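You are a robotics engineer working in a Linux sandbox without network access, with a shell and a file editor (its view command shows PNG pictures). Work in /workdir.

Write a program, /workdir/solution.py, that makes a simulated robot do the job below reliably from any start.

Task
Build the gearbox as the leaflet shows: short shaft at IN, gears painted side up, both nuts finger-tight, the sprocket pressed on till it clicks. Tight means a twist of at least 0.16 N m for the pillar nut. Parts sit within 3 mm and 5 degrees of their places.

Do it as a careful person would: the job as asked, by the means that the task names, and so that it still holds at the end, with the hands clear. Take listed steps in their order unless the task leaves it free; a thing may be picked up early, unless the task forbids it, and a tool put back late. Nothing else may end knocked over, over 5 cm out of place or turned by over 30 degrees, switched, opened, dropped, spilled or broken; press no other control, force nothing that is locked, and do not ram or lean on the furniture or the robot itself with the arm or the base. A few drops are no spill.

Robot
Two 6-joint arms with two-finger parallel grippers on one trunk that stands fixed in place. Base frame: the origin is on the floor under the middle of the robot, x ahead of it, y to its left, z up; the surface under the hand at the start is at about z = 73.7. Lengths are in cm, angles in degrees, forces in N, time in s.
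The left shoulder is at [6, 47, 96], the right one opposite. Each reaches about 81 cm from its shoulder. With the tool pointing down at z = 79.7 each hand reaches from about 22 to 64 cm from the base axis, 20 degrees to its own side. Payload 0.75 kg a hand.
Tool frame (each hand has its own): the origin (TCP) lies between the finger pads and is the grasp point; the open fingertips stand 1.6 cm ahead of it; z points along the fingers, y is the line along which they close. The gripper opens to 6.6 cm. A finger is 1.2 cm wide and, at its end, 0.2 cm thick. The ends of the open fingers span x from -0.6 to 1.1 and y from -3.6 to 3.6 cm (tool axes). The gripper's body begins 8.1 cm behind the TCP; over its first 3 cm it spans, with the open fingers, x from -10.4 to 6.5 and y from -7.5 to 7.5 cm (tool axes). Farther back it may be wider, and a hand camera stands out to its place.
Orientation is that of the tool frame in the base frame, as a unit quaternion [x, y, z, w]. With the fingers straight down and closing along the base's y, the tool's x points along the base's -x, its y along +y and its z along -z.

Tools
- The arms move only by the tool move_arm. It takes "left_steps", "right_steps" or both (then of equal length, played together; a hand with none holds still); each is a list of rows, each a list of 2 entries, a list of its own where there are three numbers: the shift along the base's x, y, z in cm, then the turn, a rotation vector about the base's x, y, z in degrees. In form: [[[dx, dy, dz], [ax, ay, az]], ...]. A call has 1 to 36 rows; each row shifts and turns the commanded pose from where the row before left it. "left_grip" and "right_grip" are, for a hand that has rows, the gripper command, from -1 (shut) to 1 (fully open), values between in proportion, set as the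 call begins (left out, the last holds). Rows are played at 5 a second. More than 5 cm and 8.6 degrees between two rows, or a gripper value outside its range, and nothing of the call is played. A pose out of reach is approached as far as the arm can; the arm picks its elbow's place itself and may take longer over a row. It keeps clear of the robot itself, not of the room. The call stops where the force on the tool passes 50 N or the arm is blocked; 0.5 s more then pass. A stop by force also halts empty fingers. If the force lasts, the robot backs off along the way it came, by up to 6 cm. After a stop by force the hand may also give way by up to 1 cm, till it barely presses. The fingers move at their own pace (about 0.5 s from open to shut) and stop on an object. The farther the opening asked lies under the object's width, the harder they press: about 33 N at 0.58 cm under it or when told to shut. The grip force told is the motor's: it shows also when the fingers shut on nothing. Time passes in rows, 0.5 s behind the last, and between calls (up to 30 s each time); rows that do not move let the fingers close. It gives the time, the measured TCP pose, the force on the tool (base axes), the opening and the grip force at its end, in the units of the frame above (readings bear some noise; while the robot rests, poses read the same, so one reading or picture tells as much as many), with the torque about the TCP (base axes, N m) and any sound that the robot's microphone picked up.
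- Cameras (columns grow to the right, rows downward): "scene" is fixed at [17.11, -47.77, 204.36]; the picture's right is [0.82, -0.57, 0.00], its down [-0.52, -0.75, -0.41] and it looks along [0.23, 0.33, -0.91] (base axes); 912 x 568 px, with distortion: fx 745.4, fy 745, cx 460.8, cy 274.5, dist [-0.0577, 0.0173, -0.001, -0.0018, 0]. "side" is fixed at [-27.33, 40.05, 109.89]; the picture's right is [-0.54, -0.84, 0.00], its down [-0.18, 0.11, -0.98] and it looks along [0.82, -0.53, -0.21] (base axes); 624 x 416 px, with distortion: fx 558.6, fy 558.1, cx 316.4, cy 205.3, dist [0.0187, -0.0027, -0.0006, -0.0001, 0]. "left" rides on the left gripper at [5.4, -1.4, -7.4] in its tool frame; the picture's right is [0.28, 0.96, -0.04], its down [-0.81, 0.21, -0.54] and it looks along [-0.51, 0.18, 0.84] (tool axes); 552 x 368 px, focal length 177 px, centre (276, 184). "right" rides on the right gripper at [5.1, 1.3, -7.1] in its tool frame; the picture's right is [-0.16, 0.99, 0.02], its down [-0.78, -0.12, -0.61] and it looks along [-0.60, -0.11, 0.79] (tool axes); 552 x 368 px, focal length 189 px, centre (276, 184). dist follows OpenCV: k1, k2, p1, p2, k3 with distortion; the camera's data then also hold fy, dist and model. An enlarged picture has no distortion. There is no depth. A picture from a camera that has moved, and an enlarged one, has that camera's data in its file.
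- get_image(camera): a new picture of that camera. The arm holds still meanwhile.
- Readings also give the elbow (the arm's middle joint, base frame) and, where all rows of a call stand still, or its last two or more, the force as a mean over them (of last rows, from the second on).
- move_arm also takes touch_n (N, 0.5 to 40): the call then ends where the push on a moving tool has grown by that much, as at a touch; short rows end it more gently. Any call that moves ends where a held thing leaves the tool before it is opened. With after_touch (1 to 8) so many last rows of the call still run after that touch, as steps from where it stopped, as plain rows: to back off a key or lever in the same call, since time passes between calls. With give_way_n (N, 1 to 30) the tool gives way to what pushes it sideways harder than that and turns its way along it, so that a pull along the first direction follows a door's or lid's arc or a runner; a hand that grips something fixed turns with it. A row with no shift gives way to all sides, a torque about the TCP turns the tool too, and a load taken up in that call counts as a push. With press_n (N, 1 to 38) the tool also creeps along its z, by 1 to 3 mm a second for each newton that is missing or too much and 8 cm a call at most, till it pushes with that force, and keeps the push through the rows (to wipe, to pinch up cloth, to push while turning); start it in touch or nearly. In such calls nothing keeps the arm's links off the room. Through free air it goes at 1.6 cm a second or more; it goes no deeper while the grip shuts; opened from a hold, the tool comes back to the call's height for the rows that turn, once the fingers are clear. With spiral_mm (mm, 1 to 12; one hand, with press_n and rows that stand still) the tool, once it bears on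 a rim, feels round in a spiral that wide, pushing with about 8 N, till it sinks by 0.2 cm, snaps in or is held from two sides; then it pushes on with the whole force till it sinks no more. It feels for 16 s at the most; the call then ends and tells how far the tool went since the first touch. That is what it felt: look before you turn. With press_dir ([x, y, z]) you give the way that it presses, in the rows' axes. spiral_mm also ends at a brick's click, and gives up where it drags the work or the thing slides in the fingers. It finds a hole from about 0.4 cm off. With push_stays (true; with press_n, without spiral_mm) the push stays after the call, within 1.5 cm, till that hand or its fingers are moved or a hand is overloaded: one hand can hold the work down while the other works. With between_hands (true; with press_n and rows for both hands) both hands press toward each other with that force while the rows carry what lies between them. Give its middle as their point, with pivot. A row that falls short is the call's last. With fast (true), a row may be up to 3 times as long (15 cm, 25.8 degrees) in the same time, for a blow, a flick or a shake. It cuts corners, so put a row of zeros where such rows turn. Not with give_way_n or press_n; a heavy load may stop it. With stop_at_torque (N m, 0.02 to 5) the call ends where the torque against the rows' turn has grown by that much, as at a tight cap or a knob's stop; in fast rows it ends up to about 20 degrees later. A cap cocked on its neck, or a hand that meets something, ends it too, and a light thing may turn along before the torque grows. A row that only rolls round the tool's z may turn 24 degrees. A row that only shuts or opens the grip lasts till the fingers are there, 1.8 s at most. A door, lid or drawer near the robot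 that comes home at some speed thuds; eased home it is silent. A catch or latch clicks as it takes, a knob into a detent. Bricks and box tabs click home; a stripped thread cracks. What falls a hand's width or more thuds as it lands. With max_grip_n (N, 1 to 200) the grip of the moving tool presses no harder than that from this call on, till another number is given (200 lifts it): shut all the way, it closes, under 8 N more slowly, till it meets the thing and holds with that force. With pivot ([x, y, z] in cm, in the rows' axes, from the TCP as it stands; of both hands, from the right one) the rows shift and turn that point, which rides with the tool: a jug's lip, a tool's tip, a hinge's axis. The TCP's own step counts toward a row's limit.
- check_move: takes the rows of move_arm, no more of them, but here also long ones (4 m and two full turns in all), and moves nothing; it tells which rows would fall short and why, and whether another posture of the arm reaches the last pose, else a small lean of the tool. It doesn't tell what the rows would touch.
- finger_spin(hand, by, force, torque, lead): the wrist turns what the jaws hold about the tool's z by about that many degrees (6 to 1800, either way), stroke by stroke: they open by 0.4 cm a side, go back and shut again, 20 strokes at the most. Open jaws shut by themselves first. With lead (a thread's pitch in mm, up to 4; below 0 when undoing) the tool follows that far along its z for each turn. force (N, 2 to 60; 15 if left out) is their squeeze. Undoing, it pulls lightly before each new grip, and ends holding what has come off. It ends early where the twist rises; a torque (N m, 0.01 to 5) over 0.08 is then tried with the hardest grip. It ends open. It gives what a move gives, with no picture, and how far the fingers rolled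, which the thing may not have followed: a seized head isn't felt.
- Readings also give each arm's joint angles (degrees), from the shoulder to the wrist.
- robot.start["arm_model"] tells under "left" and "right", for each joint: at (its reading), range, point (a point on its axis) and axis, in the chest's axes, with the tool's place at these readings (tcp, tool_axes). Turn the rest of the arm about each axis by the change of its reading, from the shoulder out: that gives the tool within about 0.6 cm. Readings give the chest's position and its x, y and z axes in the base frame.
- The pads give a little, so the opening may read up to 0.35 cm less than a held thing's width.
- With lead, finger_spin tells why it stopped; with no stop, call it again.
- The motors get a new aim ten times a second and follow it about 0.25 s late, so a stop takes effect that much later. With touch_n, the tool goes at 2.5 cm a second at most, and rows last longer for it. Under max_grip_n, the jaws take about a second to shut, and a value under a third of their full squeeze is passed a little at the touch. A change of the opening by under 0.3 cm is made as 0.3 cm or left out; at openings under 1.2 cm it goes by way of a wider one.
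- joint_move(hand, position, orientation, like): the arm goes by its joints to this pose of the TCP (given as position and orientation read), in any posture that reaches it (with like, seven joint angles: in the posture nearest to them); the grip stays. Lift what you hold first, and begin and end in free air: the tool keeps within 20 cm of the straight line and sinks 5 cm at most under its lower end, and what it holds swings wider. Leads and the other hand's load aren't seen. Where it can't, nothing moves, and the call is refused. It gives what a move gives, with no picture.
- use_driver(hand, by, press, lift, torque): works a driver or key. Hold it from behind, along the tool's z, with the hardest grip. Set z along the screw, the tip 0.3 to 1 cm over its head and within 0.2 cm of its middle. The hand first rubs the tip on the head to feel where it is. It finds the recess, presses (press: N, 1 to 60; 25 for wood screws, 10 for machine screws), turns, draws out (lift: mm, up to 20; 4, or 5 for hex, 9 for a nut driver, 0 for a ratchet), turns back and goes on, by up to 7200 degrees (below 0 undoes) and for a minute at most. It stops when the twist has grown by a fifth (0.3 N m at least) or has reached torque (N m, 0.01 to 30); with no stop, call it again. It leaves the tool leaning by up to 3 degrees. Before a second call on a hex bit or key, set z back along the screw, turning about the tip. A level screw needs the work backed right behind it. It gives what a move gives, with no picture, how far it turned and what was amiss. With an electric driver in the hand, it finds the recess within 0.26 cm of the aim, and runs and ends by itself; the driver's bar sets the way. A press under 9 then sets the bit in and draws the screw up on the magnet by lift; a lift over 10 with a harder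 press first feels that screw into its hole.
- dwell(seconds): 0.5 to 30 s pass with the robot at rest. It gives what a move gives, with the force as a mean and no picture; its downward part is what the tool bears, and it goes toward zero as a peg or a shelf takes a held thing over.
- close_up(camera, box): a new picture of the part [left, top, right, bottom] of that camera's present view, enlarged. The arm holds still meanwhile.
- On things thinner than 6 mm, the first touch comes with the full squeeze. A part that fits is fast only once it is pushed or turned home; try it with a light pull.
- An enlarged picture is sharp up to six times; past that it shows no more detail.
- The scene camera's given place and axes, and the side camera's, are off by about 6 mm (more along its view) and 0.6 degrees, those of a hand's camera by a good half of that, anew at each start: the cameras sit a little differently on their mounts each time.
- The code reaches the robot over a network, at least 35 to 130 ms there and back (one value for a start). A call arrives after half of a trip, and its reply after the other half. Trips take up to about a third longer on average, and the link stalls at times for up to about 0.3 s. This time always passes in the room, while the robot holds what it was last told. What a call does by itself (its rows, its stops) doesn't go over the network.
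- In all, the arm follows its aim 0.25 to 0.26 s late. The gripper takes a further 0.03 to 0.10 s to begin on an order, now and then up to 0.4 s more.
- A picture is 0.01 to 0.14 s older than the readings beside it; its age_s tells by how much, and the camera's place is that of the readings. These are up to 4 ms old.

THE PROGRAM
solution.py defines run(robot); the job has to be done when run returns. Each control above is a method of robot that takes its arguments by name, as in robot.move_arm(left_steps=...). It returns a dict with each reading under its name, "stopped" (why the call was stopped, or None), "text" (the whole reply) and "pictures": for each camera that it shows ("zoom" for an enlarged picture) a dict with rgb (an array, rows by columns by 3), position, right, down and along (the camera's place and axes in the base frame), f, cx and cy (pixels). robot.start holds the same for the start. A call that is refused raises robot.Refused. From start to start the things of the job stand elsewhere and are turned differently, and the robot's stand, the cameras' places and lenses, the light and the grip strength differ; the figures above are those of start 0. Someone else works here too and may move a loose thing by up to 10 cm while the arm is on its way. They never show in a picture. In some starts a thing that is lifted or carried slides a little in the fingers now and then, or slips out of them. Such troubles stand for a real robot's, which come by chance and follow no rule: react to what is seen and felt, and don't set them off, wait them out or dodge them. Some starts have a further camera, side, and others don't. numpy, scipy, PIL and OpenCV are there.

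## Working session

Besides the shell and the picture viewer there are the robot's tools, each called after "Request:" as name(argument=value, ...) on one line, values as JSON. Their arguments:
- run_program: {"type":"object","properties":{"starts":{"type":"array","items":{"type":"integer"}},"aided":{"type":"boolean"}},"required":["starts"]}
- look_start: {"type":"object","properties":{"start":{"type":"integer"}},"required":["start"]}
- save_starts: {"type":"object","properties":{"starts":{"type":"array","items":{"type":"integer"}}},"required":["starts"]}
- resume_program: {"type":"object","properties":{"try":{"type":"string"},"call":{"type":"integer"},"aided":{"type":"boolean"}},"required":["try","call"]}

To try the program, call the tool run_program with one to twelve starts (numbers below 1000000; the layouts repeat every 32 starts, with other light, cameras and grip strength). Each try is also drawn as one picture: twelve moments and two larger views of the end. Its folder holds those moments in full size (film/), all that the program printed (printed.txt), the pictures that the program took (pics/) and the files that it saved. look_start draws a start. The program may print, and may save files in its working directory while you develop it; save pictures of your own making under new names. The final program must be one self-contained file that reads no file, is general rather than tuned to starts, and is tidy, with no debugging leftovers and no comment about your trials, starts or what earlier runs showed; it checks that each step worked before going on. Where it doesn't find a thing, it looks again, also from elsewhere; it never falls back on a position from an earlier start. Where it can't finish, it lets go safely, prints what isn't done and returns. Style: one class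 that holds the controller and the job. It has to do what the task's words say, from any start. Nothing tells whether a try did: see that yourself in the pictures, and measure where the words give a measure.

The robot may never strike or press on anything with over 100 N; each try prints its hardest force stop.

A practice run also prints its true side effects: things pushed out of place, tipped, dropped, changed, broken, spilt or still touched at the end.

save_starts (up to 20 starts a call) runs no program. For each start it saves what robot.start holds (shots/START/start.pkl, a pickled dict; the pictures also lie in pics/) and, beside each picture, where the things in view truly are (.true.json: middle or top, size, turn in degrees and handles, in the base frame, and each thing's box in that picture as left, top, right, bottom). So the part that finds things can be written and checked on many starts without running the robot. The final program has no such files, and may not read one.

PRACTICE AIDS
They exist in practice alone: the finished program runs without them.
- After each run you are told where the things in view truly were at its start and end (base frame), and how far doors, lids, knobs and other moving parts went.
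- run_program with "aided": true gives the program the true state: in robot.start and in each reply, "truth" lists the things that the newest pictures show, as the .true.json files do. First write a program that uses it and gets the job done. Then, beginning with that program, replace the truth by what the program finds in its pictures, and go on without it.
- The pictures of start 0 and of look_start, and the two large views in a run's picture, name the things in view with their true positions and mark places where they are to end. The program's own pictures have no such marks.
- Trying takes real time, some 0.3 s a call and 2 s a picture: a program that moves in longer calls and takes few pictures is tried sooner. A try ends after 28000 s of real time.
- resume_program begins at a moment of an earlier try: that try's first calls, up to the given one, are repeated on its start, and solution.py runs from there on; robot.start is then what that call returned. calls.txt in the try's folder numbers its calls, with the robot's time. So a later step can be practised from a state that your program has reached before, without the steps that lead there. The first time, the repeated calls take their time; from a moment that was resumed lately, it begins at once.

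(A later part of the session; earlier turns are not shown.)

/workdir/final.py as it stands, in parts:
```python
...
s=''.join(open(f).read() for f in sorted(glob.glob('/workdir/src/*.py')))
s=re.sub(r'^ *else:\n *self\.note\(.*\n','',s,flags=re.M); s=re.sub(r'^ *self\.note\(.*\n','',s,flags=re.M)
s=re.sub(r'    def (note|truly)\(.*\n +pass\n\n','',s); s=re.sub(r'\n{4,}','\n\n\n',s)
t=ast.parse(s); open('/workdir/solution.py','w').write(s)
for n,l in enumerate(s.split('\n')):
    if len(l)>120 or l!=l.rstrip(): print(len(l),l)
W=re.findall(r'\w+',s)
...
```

```bash
cd /workdir && sed -n 851,1260p solution.py
```

```text
        for toward, lean, x, y, z in ((-35, 30, -6, 6, 16), (-75, 35, -9, 3, 20), (-25, 25, 2, 8, 15),
                                      (-30, 40, -5, -6, 15), (30, 30, -2, 0, 15), (70, 35, -8, 8, 18),
                                      (-50, 30, -4, 10, 17), (-20, 35, -8, 0, 17), (-60, 25, 0, 4, 16)):
            place = carry(self.housing, [x, arm.side * y, 0])
            tool = self.hover(arm, leaning(place, outward + arm.side * toward, lean), z)
            if sightings >= 6 or self.awkwardness(arm, tool) == np.inf:
                continue
            self.reach_for(arm, tool, grip=6.6)
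            mounted = mounted or self.measure_mount(arm)
            if mounted:
                sightings += self.sight_housing(arm, self.views_of(arm, carry(self.housing, UP * 3), 10), rough=True)
        return sightings >= 3

    def look(self, arm, place, radius):
        """Takes pictures of a place, and refreshes the held part's pose and the calibration with them."""
        views = free = self.views_of(arm, place, radius)
        if arm.held:
            self.check_hold(arm, views)
            free = [masking(view, carry(inverse(arm.mount) @ arm.hold, self.outline(arm.held))) for view in views]
        self.sight_housing(arm, free)
        return views

    def spot(self, arm, part, reach, guises=()):
        """Finds a part within some reach of where it is thought to be; given its guises, also how it rests."""
        views = self.look(arm, carry(part.frame, UP * part.height * self.scale), self.size_of(part) + reach + 0.3)
        others, sightings = np.vstack([self.solids(part), *self.fixtures]), []
        for guise in guises or [part]:
            model = self.model_of(guise.edges, guise.solids, part.frame, others)
            yaws = np.arange(-6, 7, 2) if guise.period >= 180 and not guises else self.yaws_of(guise)
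            found = self.search(views, model, inverse(self.camera(arm)) @ part.frame, guise.height * self.scale,
                                reach, self.size_of(guise) + 1, 0.05, yaws)
            best = self.judge(views, guise, found)[0]
            fit = fit_edges(views[1:], model, best.frame, [1, 1, 0.3, 0.001, 0.001, 5], (5, 4, 3, 2))
            if best.score > 0.4 and fit.support > guise.proof:
                sightings.append((best.score + fit.support, guise, self.camera(arm) @ fit.frame))
        if not sightings:
            self.misleading.append(part.frame)
            raise Setback(f"the {part.name} is not where it was")
        assume(part, *max(sightings, key=lambda sighting: sighting[0])[1:])

    def check_hold(self, arm, views):
        """Measures how the held part sits; it counts as tilted in the fingers only where that fits clearly better."""
        part, local = arm.held, pose(-NIP) @ arm.hold
        edges = self.model_of(part.edges, part.solids)
        prior = inverse(arm.mount) @ pose(NIP)

        def refit(freedom, start=np.eye(4)):
            return fit_edges(views, lambda eye: moved(edges(carry(inverse(local), eye)), local), prior @ start, freedom,
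                             (14, 10, 7, 4, 3, 2), prior)

        fit = firm = refit([0.2, 0.1, 0.2, 0.3, 0.3, 1.5] if part.shape != "plate" else [0.3, 0.1, 0.3, 0.25, 2, 0.25])
        starts = [np.eye(4)]
        if firm.support < 0.7:
            starts += [pose(shift) for shift in np.array([[1, 0, 0], [-1, 0, 0], [0, 0, 1], [0, 0, -1]]) * 0.5]
            starts += [about_y(angle) for angle in (-20, -8, 8, 20)]
        loose = max((refit([0.6, 0.15, 0.6, 3, 12, 4], start) for start in starts), key=lambda fit: fit.support)
        if loose.support > firm.support + 0.08:
            fit = loose
        arm.hold = arm.mount @ fit.frame @ local
        if fit.support < 0.8 * part.proof or self.opening(arm) < part.width * self.scale - 0.55:
            raise Setback(f"the {part.name} has slipped")

    def height_over_seat(self, arm, part):
        """How far over its seat a part stands, as the hand camera sees it; None if it isn't there."""
        seat, entry = self.seat_of(part), self.entry_height(part)
        views = self.look(arm, carry(seat, UP * part.height * self.scale), self.size_of(part) + 1.2)
        fits = []
        for height in np.arange(0, entry + 0.3, 0.5):
            model = self.model_of(part.edges, part.solids, raised(seat, height), self.solids(part))
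            frame = inverse(self.camera(arm)) @ raised(seat, height)
            yaws = np.arange(0, part.period if part.shape == "sprocket" else 1, 4)
            level, size = part.height * self.scale, self.size_of(part)
            guess = self.search(views, model, frame, level, 0.3, size + 1, 0.05, yaws)[0].frame
            fits.append(fit_edges(views[1:], model, guess, [0.1, 0.1, 0.4, 0.3, 0.3, 2], (6, 4, 3, 2)))
            if fits[-1].support > 0.85:
                break
        fit = max(fits, key=lambda fit: fit.support)
        offset = (inverse(seat) @ self.camera(arm) @ fit.frame)[:3, 3]
        return offset[2] if fit.support > part.proof and length(offset[:2]) < 0.35 else None

    # ------------------------------------------------------------------ survey of the table

    def overview(self):
        """Parks the arms and takes a scene picture."""
        for arm in sorted(self.arms, key=lambda arm: arm is not self.busy):
            if np.abs(self.angles(arm) - PARKED).max() > 10:
                self.travel(arm, PARKED)
        self.busy = None
        return view_of(self.call("get_image", camera="scene")["pictures"]["scene"])

    def scan(self):
        """A scene picture, and enlarged ones of the table around the housing."""
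        whole = self.latest = self.overview()
        size = np.array(whole.masked.shape[::-1])
        table = np.mgrid[-27:24, -48:42, :1].reshape(3, -1).T
        pixels = project(whole, carry(inverse(whole.frame) @ self.housing, table))
        corners = [size * index * 2 // 9 for index in np.ndindex(4, 4)]
        boxes = [np.r_[corner, corner + size // 3].tolist() for corner in corners
                 if (np.abs(pixels - corner - size / 6) < size / 7).all(1).any()]
        return [whole] + [view_of(self.call("close_up", camera="scene", box=box)["pictures"]["zoom"]) for box in boxes]

    def peer(self, place, height, arms=None):
        """Brings a hand camera high over a place, with the fingers behind it; gives the arm."""
        options = []
        for arm in arms or self.able:
            balls = gripper_balls(6.6, arm.mount[:3, 3]) + [0, 0, 0, 1]
            for toward in range(0, 360, 10):
                tool = self.hover(arm, leaning(place - 3 * about_z(toward)[:3, 0], toward, 32), height)
                away = length((carry(tool, NIP) - place)[:2])
                options.append((self.rate(arm, [tool], balls, self.obstacles()) + 0.2 * away, arm, tool))
        cost, arm, tool = min(options, key=lambda option: option[0])
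        if cost == np.inf:
            raise Setback("no hand camera gets over the place")
        self.reach_for(arm, tool, grip=6.6)
        return arm

    def tour(self, places, radius):
        """Yields a hand camera's pictures of places around the housing, each with the housing's pose in its frame."""
        for place in carry(self.housing, places):
            try:
                arm = self.peer(place, 17)
            except self.mishaps:
                continue
            yield self.look(arm, place + 3 * UP, radius), inverse(self.camera(arm)) @ self.housing

    def find_housing(self):
        """Looks for the housing with the scene camera, and failing that with each hand's camera."""
        model = self.model_of(housing_edges, HOUSING_SOLIDS)
        for arm in (None, *self.arms):
            if arm:
                self.reach_for(arm, leaning(carry(BENCH, (-8, 16 * arm.side, 28)), -60 * arm.side, 35), grip=6.6)
            view = self.snap(arm) if arm else self.overview()
            table = inverse(view.frame) @ BENCH
            best = max((self.search([view], model, table @ pose((x, y, 0)), 2.7, 12, 12.5, 0.3, range(-48, 49, 4))[0]
                        for x in (-10, 14) for y in range(-48, 49, 24)), key=lambda match: match.score)
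            if best.score > 0.34:
                self.housing, self.doubt = view.frame @ best.frame, FIRST_DOUBT
                return
        raise Setback("the housing is nowhere to be seen")

    def align_scene(self, views):
        """Ties the scene camera to the housing, once the housing's pose and scale are measured."""
        model = self.model_of(housing_edges, HOUSING_SOLIDS)
        guess = self.search(views, model, inverse(views[0].frame) @ self.housing, 2.7, 5, 12.5, 0.15, (-1, 0, 1))[0]
        fit = fit_edges(views, model, guess.frame, [1, 1, 0.1, 0.05, 0.05, 2], (5, 4, 3))
        self.scene = fit.frame

    def holder_matches(self, views, frame):
        model = self.model_of(holder_edges, HOLDER_SOLIDS)
        found = [self.search(views, model, frame @ pose((0, y, 0)), 2.5, 14, 6, 0.12, (-3, 0, 3)) for y in (-22, 22)]
        return sorted(sum(found, []), key=lambda match: -match.score)

    def find_shafts(self, views, frame):
        """Finds the holder, and tells its shafts apart by their heights and by the short one being the darker."""
        best = self.holder_matches(views, frame)[0]
        model = self.model_of(holder_edges, HOLDER_SOLIDS)
        fit = fit_edges(views, model, best.frame, [1, 1, 0.2, 0.001, 0.001, 3], (4, 3, 2))
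        sockets = [fit.frame @ pose(np.multiply(socket, self.scale)) for socket in SOCKETS]

        def likeness(order):
            shapes = [self.search(views, self.model_of(shaft.edges, shaft.solids), socket, shaft.height * self.scale,
                                  0.25, 5, 0.06)[0].score for shaft, socket in zip(self.parts, order)]
            dark, light = (self.colour_of(views, shaft, socket).sum() for shaft, socket in zip(self.parts, order))
            return sum(shapes) + 0.5 * (light - dark) / (light + dark + 1)

        if best.score > 0.4 and fit.support > 0.55:
            self.fixtures.append(set_up(HOLDER_SOLIDS, self.housing @ inverse(frame) @ fit.frame, self.scale))
            for shaft, socket in zip(self.parts, max(sockets, sockets[::-1], key=likeness)):
                shaft.frame = shaft.socket = self.housing @ inverse(frame) @ socket

    def find_holder(self, views):
        """Has a hand camera look at the likeliest places of the holder, then at the rest of the table."""
        likely = [(inverse(self.scene) @ match.frame)[:3, 3] for match in self.holder_matches(views, self.scene)[:2]]
        for views, frame in self.tour(likely + LOOKOUTS, 8):
            self.find_shafts(views, frame)
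            if self.parts[0].frame is not None:
                return
        raise Setback("the shafts are nowhere to be seen")

    def find_leaflet(self, view, beside):
        """A leaflet's foot is the long line at the back of the table at which the picture turns brightest."""
        feet = []
        for yaw in range(-30, 31, 2):
            plan = plan_of([view], self.scene @ pose((15, beside, 0)) @ about_z(yaw), (12, 40), 0.3)
            white = plan.image.min(-1)
            rise = (np.clip(white[3:] - white[:-3], 0, 60) - 25) * (plan.seen[3:] & plan.seen[:-3])
            rise = ndimage.uniform_filter1d(rise, 136, axis=1, mode="constant")
            feet.append((rise.max(), plan.frame @ pose(plan.grid[1:-2].reshape(-1, 3)[rise.argmax()])))
        rise, foot = max(feet, key=lambda foot: foot[0])
        if rise > 4:
            self.fixtures.append(set_up(LEAFLET_SOLIDS, self.housing @ inverse(self.scene) @ foot, 1))

    def find_clutter(self, views):
        """Marks the places where the picture has corners that no known thing accounts for."""
        plan = plan_of(views, self.scene @ pose((-3, -12, 0)), (19, 38), 0.2)
        tensor = ndimage.gaussian_filter(np.einsum("aijc,bijc->ijab", plan.slopes, plan.slopes), (2, 2, 0, 0))
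        busy = ndimage.maximum_filter(np.linalg.eigvalsh(tensor)[..., 0] > 30, 3)[::5, ::5]
        camera = self.housing @ inverse(self.scene)
        known = np.vstack([self.solids(), *self.fixtures]) + solid(0, 0, 1.3, -1, 0.8)
        places = in_sight(carry(camera @ plan.frame, plan.grid[::5, ::5][busy]), camera[:3, 3], known)
        self.clutter = np.array([solid(x, y, 0.4, z, z + 3) for x, y, z in places]).reshape(-1, 8)

    def doubts(self, frame):
        """How often a part was sought at a place in vain."""
        return sum(length((frame - place)[:2, 3]) < 1.5 for place in self.misleading)

    def novelty(self, guise, frame):
        """The share of a part's place where the scene picture has changed since the start."""
        pixels = project(self.before, carry(self.scene @ inverse(self.housing) @ frame, self.outline(guise)))
        then, now = (sample(view.image, pixels) / view.image[::8, ::8].mean() for view in (self.before, self.latest))
        return np.mean(length(now - then) > 0.14)

    def sightings_of(self, views, frame, guises):
        """Likely places of some kinds of part on the table; `frame` is the housing's pose in the camera's frame."""
        sightings = []
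        for x, y in np.mgrid[-19:14:16, -40:25:16].reshape(2, -1).T:
            tile = frame @ pose((x, y, 1.2))
            fine, coarse = plan_of(views, tile, 11, 0.08), plan_of(views, tile, 17, 0.2)
            for guise in guises if fine.seen.any() else ():
                found = matches(coarse if self.size_of(guise) > 4 else fine, self.model_of(guise.edges, guise.solids),
                                1.2, 8, self.yaws_of(guise))
                for match in self.judge(views, guise, [match for match in found if match.score > 0.4]):
                    place = self.housing @ inverse(frame) @ match.frame
                    score = match.score * 0.75 ** self.doubts(place)
                    score *= min(1, 1.4 * self.novelty(guise, place)) if guise.roll > 0 else 1
                    if score > (0.6 if guise.shape in ("gear", "bearing") and not guise.roll else 0.46):
                        sightings.append(Record(score=score, guise=guise, frame=place))
        return sorted(sightings, key=lambda sighting: 0.15 * bool(sighting.guise.roll) - sighting.score)

    def find_parts(self, views, frame, wanted):
        """Gives the wanted parts their places.  Only one that has met with a setback may have fallen over."""
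        guises = {(guise.name, guise.roll): guise for part in wanted for guise in part.guises
                  if (guise.name in self.upset if guise.roll else guise.shape != "shaft")}
        for sighting in self.sightings_of(views, frame, guises.values()):
            guise, place = sighting.guise, sighting.frame
            part = next((part for part in wanted if part.name == guise.name and part.frame is None), None)
            room = outside(np.vstack([self.solids()[1:], *self.fixtures]), place[:3, 3])[0].min()
            if part and room > 0.6:
                assume(part, guise, place)

    def survey(self, views):
        """Finds all loose parts in the scene pictures, and those that don't show there with the hand cameras."""
        loose = [part for part in self.parts if part.stage == "loose"]
        for part in loose:
            assume(part, part.guises[0], None if part.socket is None or self.doubts(part.socket) else part.socket)
        self.find_parts(views, self.scene, loose)
        self.find_clutter(views)
        tour = self.tour(LOOKOUTS, 12)
        while any(part.frame is None for part in loose) and (sight := next(tour, None)):
            self.find_parts(*sight, [part for part in loose if part.frame is None])
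        for part in loose:
            part.frame = part.socket if part.frame is None else part.frame

    # ------------------------------------------------------------------ planning

    def obstacles(self, skip=None):
        return np.vstack([self.solids(skip), set_up([RIB_SOLID], self.housing, self.scale), PLATFORM, *self.fixtures])

    def clearance(self, arm, balls, tool, obstacles):
        """The least gap that the forearm and some balls that ride with the tool leave to obstacles and table."""
        wrist = tool[:3, 3] - arm.wrist * tool[:3, 2]
        elbow = (wrist + arm.shoulder) / 2 + UP * np.sqrt(max(arm.fore ** 2 - length(wrist - arm.shoulder) ** 2 / 4, 0))
        points = np.vstack([carry(tool, balls[:, :3]), np.linspace(wrist, elbow, 7)[1:5]])
        radii = np.r_[balls[:, 3], [3.5] * 4]
        beside, above = outside(obstacles[outside(obstacles, tool[:3, 3])[0] < 30], points[:, None])
        gaps = np.hypot(np.maximum(beside, 0), np.maximum(above, 0)) + np.minimum(np.maximum(beside, above), 0)
        floor = np.where(radii > 0.1, points[:, 2] - self.housing[2, 3], 9)
        return (np.minimum(gaps.min(1, initial=9), floor) - radii).min()

    def awkwardness(self, arm, tool):
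        """A cost that grows as a pose nears the joints' limits, the stretched elbow or the stretched wrist.  Only the
        shoulder, which sags that way by itself, may come close to its limit."""
        angles = self.solve(arm, tool)
        if angles is None:
            return np.inf
        motors = angles - arm.errors[:6]
        least = np.maximum(arm.limits[:, 0], [-180, -180, 22, -150, 10, -180])
        room = np.r_[motors - least, arm.limits[:, 1] - motors]
        if room.min() < 0.4 or np.delete(room, 7).min() < 2.5:
            return np.inf
        return np.sum((8 / np.maximum(room, 2.3 + 0.08 * room)) ** 2) + 0.6 * (angles[5] < 0)

    def rate(self, arm, tools, balls, obstacles):
        """The cost of passing through some poses.  Clutter, whose height is a guess, only adds to it."""
        cost = max(self.awkwardness(arm, tool) for tool in (tools[0], tools[-1]))
        gap = min(self.clearance(arm, balls, tool, obstacles) for tool in tools) if cost < np.inf else -1
        if gap < -0.9:
            return np.inf
        for extra, weight in ((0, 8), (4, 2)):
            room = self.clearance(arm, balls, tools[0], self.clutter + solid(0, 0, 0, 0, extra))
            cost += weight * np.clip(0.5 - room, 0, 2)
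        return cost + 0.25 / (max(gap, 0) + 0.12) - 30 * min(gap, 0) + 60 * min(gap, 0) ** 2

    @staticmethod
    def hover(arm, tool, height):
        """The tool raised by a height, and drawn toward the shoulder as far as the reach demands."""
        tool = raised(tool, height)
        wrist = tool[:3, 3] - arm.wrist * tool[:3, 2] - arm.shoulder
        excess = max(0, length(wrist[:2]) - np.sqrt((arm.upper + arm.fore - 0.5) ** 2 - wrist[2] ** 2))
        return pose(-excess * wrist * [1, 1, 0] / length(wrist[:2])) @ tool

    def aloft(self, arm, tool):
        """The tool raised until it clears the gearbox, and so does what it holds."""
        lowest = carry(tool @ arm.hold, self.outline(arm.held))[:, 2].min() if arm.held else carry(tool, NIP)[2]
        return self.hover(arm, tool, max(0, self.housing[2, 3] + 13.5 - lowest))

    def travel(self, arm, target, grip=None):
        """Swings the arm to joint angles, by way of raised poses where the direct way is not clear."""
        if arm.adrift or np.abs(arm.bias).max() > 1.5:
            self.anchor(arm)
        balls = gripper_balls(max(self.opening(arm), grip or 0), arm.mount[:3, 3])
        if arm.held:
            balls = np.vstack([balls, np.insert(carry(arm.hold, self.outline(arm.held)), 3, 0.5, 1)])
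        obstacles = np.vstack([self.obstacles(), self.clutter + solid(0, 0, 0, 0, 5)])
        ends, routes = [self.angles(arm), target], []
        for lift, tuck in ((0, 0), (4, 0), (8, 0), (8, 10), (14, 10), (14, 25), (25, 35)):
            stops = [ends[0]] + [end + [0, -lift - 0.5 * tuck, tuck, 0, 0, 0] for end in ends if lift] + [target]
            path = [angles for start, end in zip(stops, stops[1:]) for angles in self.sweep(start, end)]
            gaps = [self.clearance(arm, balls, self.forward(arm, angles), obstacles) for angles in ends[:1] + path]
            routes.append((min(gaps), path))
            if min(gaps) >= min(2.0, 0.8 * gaps[0], 0.8 * gaps[-1]):
                break
        self.play(arm, max(routes, key=lambda route: route[0])[1], grip)

    def reach_for(self, arm, tool, grip=None):
        """Brings a hand to a pose in free air, after the other one has made way."""
        if self.busy is not None and self.busy is not arm:
            self.travel(self.busy, WAITING)
        self.busy = arm
        self.travel(arm, self.joints_for(arm, tool), grip)

    def outline(self, part):
        """Points on the rims of a part's solids."""
        rims = [oblong(half_x, half_y, z, ANY, (x, y), -0.3, (3, 12)) if half_x else circle(radius, z, count=12)
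                for x, y, radius, low, high, half_x, half_y, _ in part.solids for z in (low, high)]
        return np.vstack(rims)[:, :3] * self.scale

    def size_of(self, part):
        return length(self.outline(part)[:, :2]).max()

    def yaws_of(self, part):
        """The turns at which to look for a part."""
        return np.arange(0, part.period, min(part.period / 6, max(4, 12 / self.size_of(part)))) if part.period else [0]

    def seat_of(self, part):
        return self.housing @ pose(part.seat * self.scale)

    def entry_height(self, part):
        """How far over its seat a part first meets what it goes on or into."""
        top = DECK if part.shape == "shaft" else {IN: 9.45, OUT: 11.05}.get(part.seat[1], STUD_TOP)
        return (top - part.seat[2]) * self.scale

    def best_grasp(self, arm, part, frame, lean, rise, slack):
        """The cheapest pose for holding a part that stands at a frame, with room to rise straight up."""
        width = part.width * self.scale
        balls = np.vstack([gripper_balls(opening, arm.mount[:3, 3]) for opening in (width, min(6.6, width + slack))])
        obstacles = self.obstacles(part)
        headings = heading(frame[:3, 1]) + np.arange(0, 360, part.period if part.period >= 180 else 5)
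        tools = [leaning(carry(frame, part.nip * self.scale), toward, lean) for toward in headings]
        costs = [self.rate(arm, [raised(tool, height) for height in np.linspace(0, rise, 3)], balls, obstacles)
                 for tool in tools]
        return min(costs), tools[np.argmin(costs)]

    def choose(self, part, start, end, rise, relay=False):
        """The hand and lean that best suit both a part's place and the place that it is to go to."""
        options = [Record(cost=np.inf)]
        leans, roll = (STANDING.leans + BACK_LEANS, 0) if relay else (part.leans, part.roll)
        for rank, lean in enumerate(leans):
            for arm in self.able if min(option.cost for option in options) > 0.1 * rank ** 2 + 0.8 else ():
                taking, grasp = self.best_grasp(arm, part, start, lean, 3.0, 1.2)
                if taking < np.inf:
                    taking *= 1 + part.misses.count((arm.hand, lean))
                    placing = self.best_grasp(arm, upright(part) if roll else part, end, lean + roll, rise, 0.6)[0]
                    options.append(Record(cost=taking + 1.5 * placing + 0.1 * rank ** 2,
                                          arm=arm, lean=lean, roll=roll, grasp=grasp, end=end))
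        return min(options, key=lambda option: option.cost)

    def refine(self, part, plan):
        """Fits a plan to where the part was seen.  In a tight place it also tries narrower fingers, other leans, and
        a grip that is higher up or farther out."""
        outward = turn([0, 0, heading(carry(inverse(part.frame), plan.arm.shoulder))]) @ [-1, 0, 1]
        trials = [(plan.lean + change, 0.3 * offset, 0.8)
                  for offset in (0 * UP, UP, outward) for change in (0, -1, 1, -2, 2, -3, 3, -4, 4)]
        plan.cost, plan.nip, plan.slack = np.inf, part.nip, 0.8
        for lean, offset, slack in [(plan.lean, 0 * UP, 1.2)] + trials:
            cost, grasp = self.best_grasp(plan.arm, variant(part, nip=part.nip + offset), part.frame, lean, 3.0, slack)
            cost += 12 * length(offset)
            if cost < plan.cost:
                vars(plan).update(cost=cost, lean=lean, nip=part.nip + offset, slack=slack, grasp=grasp)
            if plan.cost < AWKWARD:
                break

    def plan_for(self, part, start):
        if part.roll < 0:
            return Record(cost=np.inf)
        return self.choose(part, start, self.seat_of(part), self.entry_height(part) + 1.3)

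    def free_spots(self, part):
        """Places on the table in front of the housing with room for a part; the most central first."""
        obstacles = np.vstack([self.obstacles(part), self.clutter])
        spots = [self.housing @ pose((x, y, 0)) @ about_z(yaw)
                 for x in np.arange(-19, -8, 2.5) for y in range(-21, 22, 3) for yaw in (0, 180)]
        spots = [spot for spot in spots if outside(obstacles, carry(spot, self.outline(part))[:, None])[0].min() > 2.2]
        return sorted(spots, key=lambda spot: max(length(spot[:3, 3] - arm.shoulder) for arm in self.able))

    def plan_strokes(self, nut):
        """The hand, lean and range of headings that allow the longest strokes on a nut."""
        seat, obstacles, options = self.seat_of(nut), self.obstacles(nut), []
        for arm in self.able:
            balls = gripper_balls(3.4, arm.mount[:3, 3])
```

```bash
cd /workdir && sed -n 1261,1700p solution.py
```

```text
            headings = heading(seat[:3, 3] - arm.shoulder) + np.arange(5, 360, 5)
            for lean in (0, -12, -19, -26, -32, -38, -44):
                tools = [leaning(carry(seat, UP * 0.6), toward, lean) for toward in headings]
                costs = np.array([self.rate(arm, [tool, raised(tool, 2)], balls, obstacles) for tool in tools])
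                runs, count = ndimage.label(costs < 4)
                for run in (headings[runs == k + 1] for k in range(count)):
                    span = min(300, (run[-1] - run[0] - 24) // 60 * 60)
                    options.append(Record(arm=arm, lean=lean, span=span, first=run.mean() + span / 2 + 12))
        best = max(options, key=lambda option: option.span + option.lean, default=Record(span=0))
        if best.span < 60:
            raise Setback("the nut is out of reach for turning")
        return best

    # ------------------------------------------------------------------ handling

    def grasp_for(self, part, plan):
        toward = heading(plan.grasp[:3, 0])
        if part.period >= 180:
            toward += wrap(heading(part.frame[:3, 1]) - toward, 180)
        return leaning(carry(part.frame, plan.nip * self.scale), toward, plan.lean)

    def pinch(self, arm, part, grasp):
        """Comes down on a part from just above it and shuts the fingers."""
        self.settle_at(arm, raised(grasp, 2.3), 0.2, 0.5)
        self.slide_to(arm, grasp, 0.5, free=False)
        if self.miss(arm, grasp)[2] > 0.65:
            raise Setback(f"the fingers don't get down beside the {part.name}")
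        self.settle_at(arm, grasp, 0.15, 0.1)
        self.settle_at(arm, grasp, 0.3, 0.3, tries=3)
        self.set_grip(arm, 0)
        if abs(self.opening(arm) - part.width * self.scale + 0.15) > 0.35:
            raise Setback(f"the fingers missed the {part.name}")
        arm.held, part.stage = part, "held"
        arm.hold = inverse(self.tool(arm)) @ part.frame
        arm.hold[1, 3] -= carry(arm.hold, part.nip * self.scale)[1]

    def take(self, part, plan):
        """Picks a part up.  A tool that leans backward has its camera underneath, so it looks from above first."""
        arm, sighted = plan.arm, plan.lean > 0
        part.misses.append((arm.hand, plan.lean))
        self.misleading += [part.frame] * (part.roll > 0)
        if sighted:
            self.reach_for(arm, self.aloft(arm, plan.grasp), grip=6.6)
        else:
            self.peer(part.frame[:3, 3], 14, [arm])
        self.spot(arm, part, 2.0)
        self.refine(part, plan)
        if np.abs(self.joints_for(arm, self.aloft(arm, plan.grasp)) - self.angles(arm)).max() > 25:
            self.reach_for(arm, self.aloft(arm, plan.grasp))
        self.slide_to(arm, raised(self.grasp_for(part, plan), 2.6), 1.5, grip=part.width * self.scale + plan.slack)
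        if sighted:
            self.spot(arm, part, 0.6)
        self.pinch(arm, part, self.grasp_for(part, plan))
        part.misses.pop()
        self.slide_to(arm, raised(self.grasp_for(part, plan), 3), 0.5, free=False)
        if sighted and not part.roll:
            self.look_at_held(arm)
        self.slide_to(arm, self.aloft(arm, self.tool(arm)), 1.5)
        if plan.roll:
            assume(part, part.guises[0], plan.end)
            arm.hold = inverse(leaning(part.nip * self.scale, 0, plan.lean + plan.roll))

    def look_at_held(self, arm):
        self.look(arm, carry(self.tool(arm) @ arm.hold, UP * arm.held.height), self.size_of(arm.held) + 1.5)

    @staticmethod
    def tool_for(arm, frame, toward):
        """The tool's pose that stands the held part at a frame, turned about its axis to suit a heading."""
        spin, period = wrap(toward - heading((frame @ inverse(arm.hold))[:3, 0])), arm.held.period
        return frame @ about_z(period * round(spin / period) if period >= 180 else spin) @ inverse(arm.hold)

    def shortfall(self, arm, tool):
        """How much higher the held part is than it would be at a pose of the tool."""
        return self.miss(arm, tool, arm.hold[:3, 3])[2]

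    def thread_on(self, arm, lean):
        """Lines the held part up over its seat and starts it; gives the tool's pose with the part seated."""
        part = arm.held
        entry = self.entry_height(part)
        depth = min(1.0, entry - 0.4)
        toward = heading(self.best_grasp(arm, part, self.seat_of(part), lean, entry + 1.3, 0.6)[1][:3, 0])
        seated = self.tool_for(arm, self.seat_of(part), toward)
        self.reach_for(arm, self.aloft(arm, seated))
        self.slide_to(arm, raised(seated, entry + 1.2))
        self.look_at_held(arm)
        for nudge in ((0, 0), (0, 0), (0.22, 0), (-0.22, 0), (0, 0.22), (0, -0.22)):
            self.slide_to(arm, raised(self.tool_for(arm, self.seat_of(part), toward), entry + 0.45), 0.3)
            self.look_at_held(arm)
            seated = pose(turn([0, 0, toward]) @ (*nudge, 0)) @ self.tool_for(arm, self.seat_of(part), toward)
            self.settle_at(arm, raised(seated, entry + 0.3), 0.1, 0.25, arm.hold[:3, 3], 4)
            self.slide_to(arm, raised(seated, entry - depth), 0.25, free=False)
            if self.shortfall(arm, raised(seated, entry)) > -0.4:
                self.bear(arm, seated, 3, 0.15)
            if self.shortfall(arm, raised(seated, entry)) < (-0.15 if part.shape in PUSH_FITS else -0.33):
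                return seated
            self.slide_to(arm, raised(seated, entry + 1.0), 0.5, free=False)
            if self.shortfall(arm, raised(seated, entry)) < 0.15:
                return seated
        raise Setback(f"the {part.name} won't start")

    def bear(self, arm, seated, push, wiggle=0.0):
        """Changes the downward push on the held part, sinking a little and circling if asked to."""
        tool = raised(seated, max(self.shortfall(arm, seated), 0))
        shares = np.linspace(0, 1, 10 if wiggle else 4)
        shifts = [turn([0, 0, 450 * share])[:, 0] * wiggle * (share < 1) - UP * 0.3 * share * (push > 0)
                  for share in shares]
        self.play(arm, [self.joints_for(arm, pose(shift) @ tool) for shift in shifts], free=False, push=push)

    def press_home(self, arm, part, seated, pushes, wiggle=0.0):
        """Pushes a part toward its seat, only as hard as it takes."""
        for push in pushes:
            home = self.shortfall(arm, seated) < (0.8 if part.shape == "nut" else 0.12)
            force = length(self.state[arm.hand + "_contact_force"])
            if (self.clicked if part.shape == "sprocket" else home) or force > 43:
                break
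            self.bear(arm, seated, push, wiggle)
        if arm.push:
            self.bear(arm, seated, 0)

    def lower(self, arm, seated):
        """Takes the held part down to its seat and lets go of it."""
        part = arm.held
        if part.shape in PUSH_FITS:
            self.press_home(arm, part, seated, (4, 6, 8, 10))
        else:
            self.slide_to(arm, seated, 0.5, free=False)
            self.press_home(arm, part, seated, (2, 4, 5), 0.15)
        self.let_go(arm, self.seat_of(part), "fitted")

    def let_go(self, arm, frame, stage):
        part = arm.held
        self.set_grip(arm, self.opening(arm) + 0.8)
        arm.held, part.frame, part.stage = None, frame, stage
        self.withdraw(arm)

    def withdraw(self, arm):
        """Draws the hand straight up until it is clear of the gearbox."""
        tool = self.tool(arm)
        rise = self.aloft(arm, tool)[2, 3] - tool[2, 3]
        stops = [self.hover(arm, tool, height) for height in rise * np.linspace(0, 1, int(rise) + 3)[1:] ** 1.5]
        self.play(arm, [self.joints_for(arm, stop) for stop in stops], free=False)

    def set_down(self, arm, spot):
        """Puts the held part on the table."""
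        lean = heading([-arm.hold[2, 2], arm.hold[0, 2]])
        tool = self.tool_for(arm, spot, heading(self.best_grasp(arm, arm.held, spot, lean, 3.0, 0.6)[1][:3, 0]))
        self.reach_for(arm, self.aloft(arm, tool))
        self.slide_to(arm, raised(tool, 2.6), 1.5)
        self.settle_at(arm, raised(tool, 2.6), 0.15, 0.5, tries=3)
        self.slide_to(arm, raised(tool, -0.2), 0.3, free=False)
        self.let_go(arm, spot, "loose")

    def relay(self, part, rolling=False):
        """Moves a part to a place from which a hand can take it to its seat; tells whether that was possible."""
        plans = [Record(cost=np.inf)]
        for spot in self.free_spots(part)[:36:3]:
            if plans[-1].cost > (AWKWARD if rolling else 1000):
                plan = self.choose(part, part.frame, raised(spot, part.drop * rolling), 3.0, relay=not rolling)
                if plan.cost < np.inf and self.plan_for(upright(part) if part.roll < 0 else part, spot).cost < AWKWARD:
                    plans.append(plan)
        plan = min(plans, key=lambda plan: plan.cost)
        if plan.cost < np.inf:
            self.take(part, plan)
            self.set_down(plan.arm, plan.end)
            part.frame = raised(plan.end, self.housing[2, 3] - plan.end[2, 3])
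        return plan.cost < np.inf

    def tighten(self, nut):
        """Runs a nut down stroke by stroke.  It is tight once its corners force the shut fingers apart, which takes
        a twist of more than the grip force times the width of a flat."""
        plan = self.plan_strokes(nut)
        arm, gap = plan.arm, (inverse(self.seat_of(nut)) @ nut.frame)[2, 3]

        def stance(angle, height):
            return leaning(carry(self.seat_of(nut), UP * (0.65 + max(height, 0))), plan.first - angle, plan.lean)

        def swing(start, end, height, **options):
            angles = np.linspace(start, end, int(abs(end - start) / 7.5) + 2)[1:]
            tools = [stance(angle, height - LEAD * max(angle - start, 0)) for angle in angles]
            return self.play(arm, [self.joints_for(arm, tool) for tool in tools], **options)

        self.reach_for(arm, self.aloft(arm, stance(0, gap)), grip=3.4)
        self.look(arm, nut.frame[:3, 3], 6)
        self.slide_to(arm, stance(0, gap + 1.3))
        angle = 0.0
        for _ in range(int(3000 / plan.span) + 1):
            self.slide_to(arm, stance(angle, gap), 0.4)
            self.settle_at(arm, stance(angle, gap), 0.2, 0.15, tries=2)
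            self.settle_at(arm, stance(angle, gap), 0.3, 0.3)
            self.set_grip(arm, 0)
            if not 0.95 < self.opening(arm) < 1.6:
                raise Setback("the fingers missed the nut")
            flats, trials, proofs = np.inf, 0, 0
            while angle < plan.span - 1 or trials and angle < plan.span + 17:
                flats, end = min(flats, self.opening(arm)), angle + 8 if trials else plan.span
                stopped = swing(angle, end, gap, free=False, **({} if trials else {"stop_at_torque": 0.13}))
                if stopped:
                    end = np.clip(wrap(plan.first - heading(self.tool(arm)[:3, 0]) - 150) + 150, angle, end)
                angle, gap, spread = end, gap - LEAD * (end - angle), self.opening(arm) - flats
                proofs += spread > 0.025 and self.state[arm.hand + "_wrist_torque"][2] > 1.7 * TIGHT
                if spread > 0.075 or proofs > 1:
                    twist = self.state[arm.hand + "_grip_force"] * 0.0075 * self.scale
                    self.set_grip(arm, 3.4)
                    self.withdraw(arm)
                    return twist
                trials = 3 if stopped or spread > 0.035 and not trials else max(trials - 1, 0)
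            self.set_grip(arm, 3.4)
            swing(angle, angle - plan.span, gap + 0.3)
            angle -= plan.span
        raise Setback("the nut doesn't get tight")
    # ------------------------------------------------------------------ the job

    def inspect(self, part):
        """Looks at a part's seat from above; gives how far over it the part stands, or None."""
        seat = self.seat_of(part)
        arm = self.busy
        if arm is None or length((self.camera(arm) - seat)[:2, 3]) > 5:
            arm = self.peer(carry(self.housing, part.seat * [1, 1, 0]), 14)
        else:
            self.set_grip(arm, 6.6)
        height = self.height_over_seat(arm, part)
        if height is not None:
            part.frame, part.stage = raised(self.seat_of(part), max(height, 0)), "fitted"
        return height

    def handiest(self, part):
        """Plans how to fetch a loose part, which trades places with its twin if that is the handier one."""
        twins = [twin for twin in self.parts
                 if twin.name == part.name and twin.stage == "loose" and twin.frame is not None]
        if not twins:
            self.misleading = []
            raise Setback(f"the {part.name} is nowhere to be seen")
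        for twin in twins if part.name in self.upset else ():
            if twin.roll or twin.shape != "shaft":
                self.spot(self.peer(twin.frame[:3, 3], 14), twin, 3.0, twin.guises)
        plan, twin = min(((self.plan_for(variant(twin, seat=part.seat), twin.frame), twin) for twin in twins),
                         key=lambda option: option[0].cost)
        own, other = variant(part, seat=twin.seat), variant(twin, seat=part.seat)
        vars(twin).update(vars(own))
        vars(part).update(vars(other))
        return plan

    def bring(self, part):
        """Takes a loose part to its seat, or to a better place on the table first."""
        plan = self.handiest(part)
        if part.roll < 0 and self.relay(part, rolling=True):
            return
        if plan.cost > AWKWARD and (part.roll or part.shape != "shaft") and self.relay(part):
            return
        if plan.cost == np.inf:
            raise Setback(f"the {part.name} is out of reach")
        self.take(part, plan)
        self.clicked = False
        self.lower(plan.arm, self.thread_on(plan.arm, plan.lean + plan.roll))

    def reseat(self, part):
        """Grips a part that stands too high on its seat and presses it down."""
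        plan = self.choose(part, part.frame, part.frame, 3.0)
        if plan.cost == np.inf:
            raise Setback(f"the {part.name} is stuck out of reach")
        arm = plan.arm
        self.reach_for(arm, self.aloft(arm, plan.grasp), grip=part.width * self.scale + 1.2)
        self.pinch(arm, part, plan.grasp)
        part.frame = (self.free_spots(part) or [part.frame])[0]
        self.lower(arm, self.tool_for(arm, self.seat_of(part), heading(plan.grasp[:3, 0])))

    def tamp(self, part):
        """Presses a push fit home with the fingertips, one on each side of the shaft."""
        straddle = variant(part, width=1.7, nip=UP * (part.height + 0.4))
        plan = self.choose(straddle, part.frame, part.frame, 3.0)
        if plan.cost == np.inf:
            raise Setback(f"the {part.name} is stuck out of reach")
        arm = plan.arm
        self.reach_for(arm, self.aloft(arm, plan.grasp), grip=6.6)
        self.look(arm, part.frame[:3, 3], 6)
        touching = pose(carry(part.frame, UP * part.height * self.scale) - carry(plan.grasp, HEEL)) @ plan.grasp
        arm.hold = inverse(touching) @ part.frame
        self.slide_to(arm, raised(touching, 2.4), grip=straddle.width * self.scale)
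        self.settle_at(arm, raised(touching, 2.4), 0.15, 0.4)
        self.slide_to(arm, touching, 0.3, free=False)
        self.press_home(arm, part, self.seat_of(part) @ inverse(arm.hold), range(7, 32, 3))
        self.withdraw(arm)

    def secure(self, part):
        """Checks that a part is on its seat and makes it fast; tells whether it is done."""
        height = self.inspect(part)
        if height is None:
            part.frame, part.stage = None, "loose"
            raise Setback(f"the {part.name} is not on its seat")
        if part.shape == "nut":
            twist, height = self.tighten(part), self.inspect(part)
            return twist >= TIGHT and height is not None and height < 0.22
        if height < 0.2 and (self.clicked or part.shape != "sprocket"):
            return True
        if part.shape in ("bearing", "sprocket"):
            self.tamp(part)
        else:
            self.reseat(part)
        return False

    def make_safe(self):
        """Puts down what the working hand holds and draws the hand clear."""
        arm = self.busy
        if arm is None:
            return
        if arm.held and self.opening(arm) < 0.5:
            arm.held.frame, arm.held.stage, arm.held = None, "loose", None
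        if not arm.held and self.state[arm.hand + "_grip_force"] > 3:
            self.set_grip(arm, self.opening(arm) + 0.8)
        self.withdraw(arm)
        if arm.held:
            self.set_down(arm, arm.held.frame)

    def recover(self, parts):
        """Finds out how things stand after a setback.  A part that was lost from sight may be on its seat."""
        self.make_safe()
        for part in parts:
            self.upset.add(part.name)
            if part.frame is None:
                assume(part, part.guises[0], None)
                self.inspect(part)
            if part.stage == "loose":
                self.survey(self.scan())

    def persist(self, step, *parts, tries=14):
        """Repeats a step until it tells that it is done, and recovers from setbacks in between."""
        trouble = None
        for _ in range(tries):
            try:
                if trouble:
                    self.recover(parts)
                    trouble = None
                if step(*parts):
                    return
            except self.mishaps as mishap:
                trouble = mishap
        raise Setback(trouble or "a part won't go home")

    def install(self, part):
        """Takes a part one step further; tells whether it is done."""
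        if part.stage == "loose":
            self.bring(part)
        return part.stage == "fitted" and self.secure(part)

    def prepare(self):
        """Finds the housing, calibrates the arms on it, and finds the parts."""
        self.find_housing()
        views = self.scan()
        self.before, self.fixtures = self.latest, []
        self.able = [arm for arm in self.arms[::-1]
                     if length(self.housing[:3, 3] - arm.shoulder) < 92 and self.calibrate(arm)]
        if not self.able:
            raise Setback("the hand cameras don't find the housing")
        self.align_scene(views)
        for beside in (0, -60):
            self.find_leaflet(views[0], beside)
        self.find_holder(views)
        self.survey(views)
        return True

    def gets_shut_in(self, part):
        """Whether the gearbox, as it will stand at a part's turn, makes that part much harder to reach."""
        if part.shape == "shaft" or part.frame is None or length((part.frame - self.housing)[:2, 3]) > 16:
            return False
        earlier = self.parts[:[each is part for each in self.parts].index(True)]
        self.fixtures.append(np.vstack([set_up(each.solids, self.seat_of(each), self.scale) for each in earlier]))
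        excess = self.choose(part, part.frame, part.frame, 3.0, relay=True).cost - 2 * AWKWARD
        self.fixtures.pop()
        return excess > 0 and excess > self.choose(part, part.frame, part.frame, 3.0, relay=True).cost

    def bring_forward(self, part):
        """Moves a part to the front if the growing gearbox would shut it in."""
        if len(part.misses) < 5 and self.gets_shut_in(part):
            self.relay(part)
        return True

    def stand_clear(self):
        self.make_safe()
        if self.busy:
            self.travel(self.busy, WAITING)
        return True

    def build(self):
        todo = list(self.parts)
        try:
            self.persist(self.prepare, tries=3)
            for part in self.parts:
                self.persist(self.bring_forward, part)
            while todo:
                self.persist(self.install, todo[0])
                todo.pop(0)
        except Setback as setback:
            print(f"Stopped, as {setback}. Not done: {', '.join(part.name for part in todo)}.")
        try:
            self.persist(self.stand_clear, tries=3)
        except Setback as setback:
            print(f"The hand could not be drawn clear, as {setback}.")


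def run(robot):
    GearboxBuilder(robot).build()
```

```bash
cd /workdir && python3 - <<'E'
import re
p='src/60_hand.py'; s=open(p).read()
print(repr(s[-80:])); 
p2='src/70_job.py'; s2=open(p2).read(); print(repr(s2[:100]))
if not s2.startswith('\n'): open(p2,'w').write('\n'+s2)
p3='src/30_models.py'; s3=open(p3).read(); print(repr(s3[:60]))
open(p3,'w').write('\n\n'+s3.lstrip('\n'))
E
python3 final.py; python3 -m pycodestyle --max-line-length=120 solution.py 2>&1 | head; python3 -m pyflakes solution.py 2>&1 | head; grep -n -B3 "^def \|^class " solution.py | awk 'BEGIN{RS="--\n"} {n=split($0,a,"\n"); if (a[2] !~ /-$/ || a[3] !~ /-$/) print $0}' | head -20; md5sum solution.py; cp solution.py tmp/final_v1.py
```

```text
'          angle -= plan.span\n        raise Setback("the nut doesn\'t get tight")\n'
'    # ------------------------------------------------------------------ the job\n\n    def inspect(se'
"\n# The kit's measures hold at its largest size; the scale of"
['INTER_LINEAR', 'BORDER_REPLICATE', 'COLOR_RGB2HSV'] 1664 lines
python3.13: No module named pycodestyle
python3.13: No module named pyflakes
26dc077598adbff4b7ada3626ca32f4a  solution.py
```

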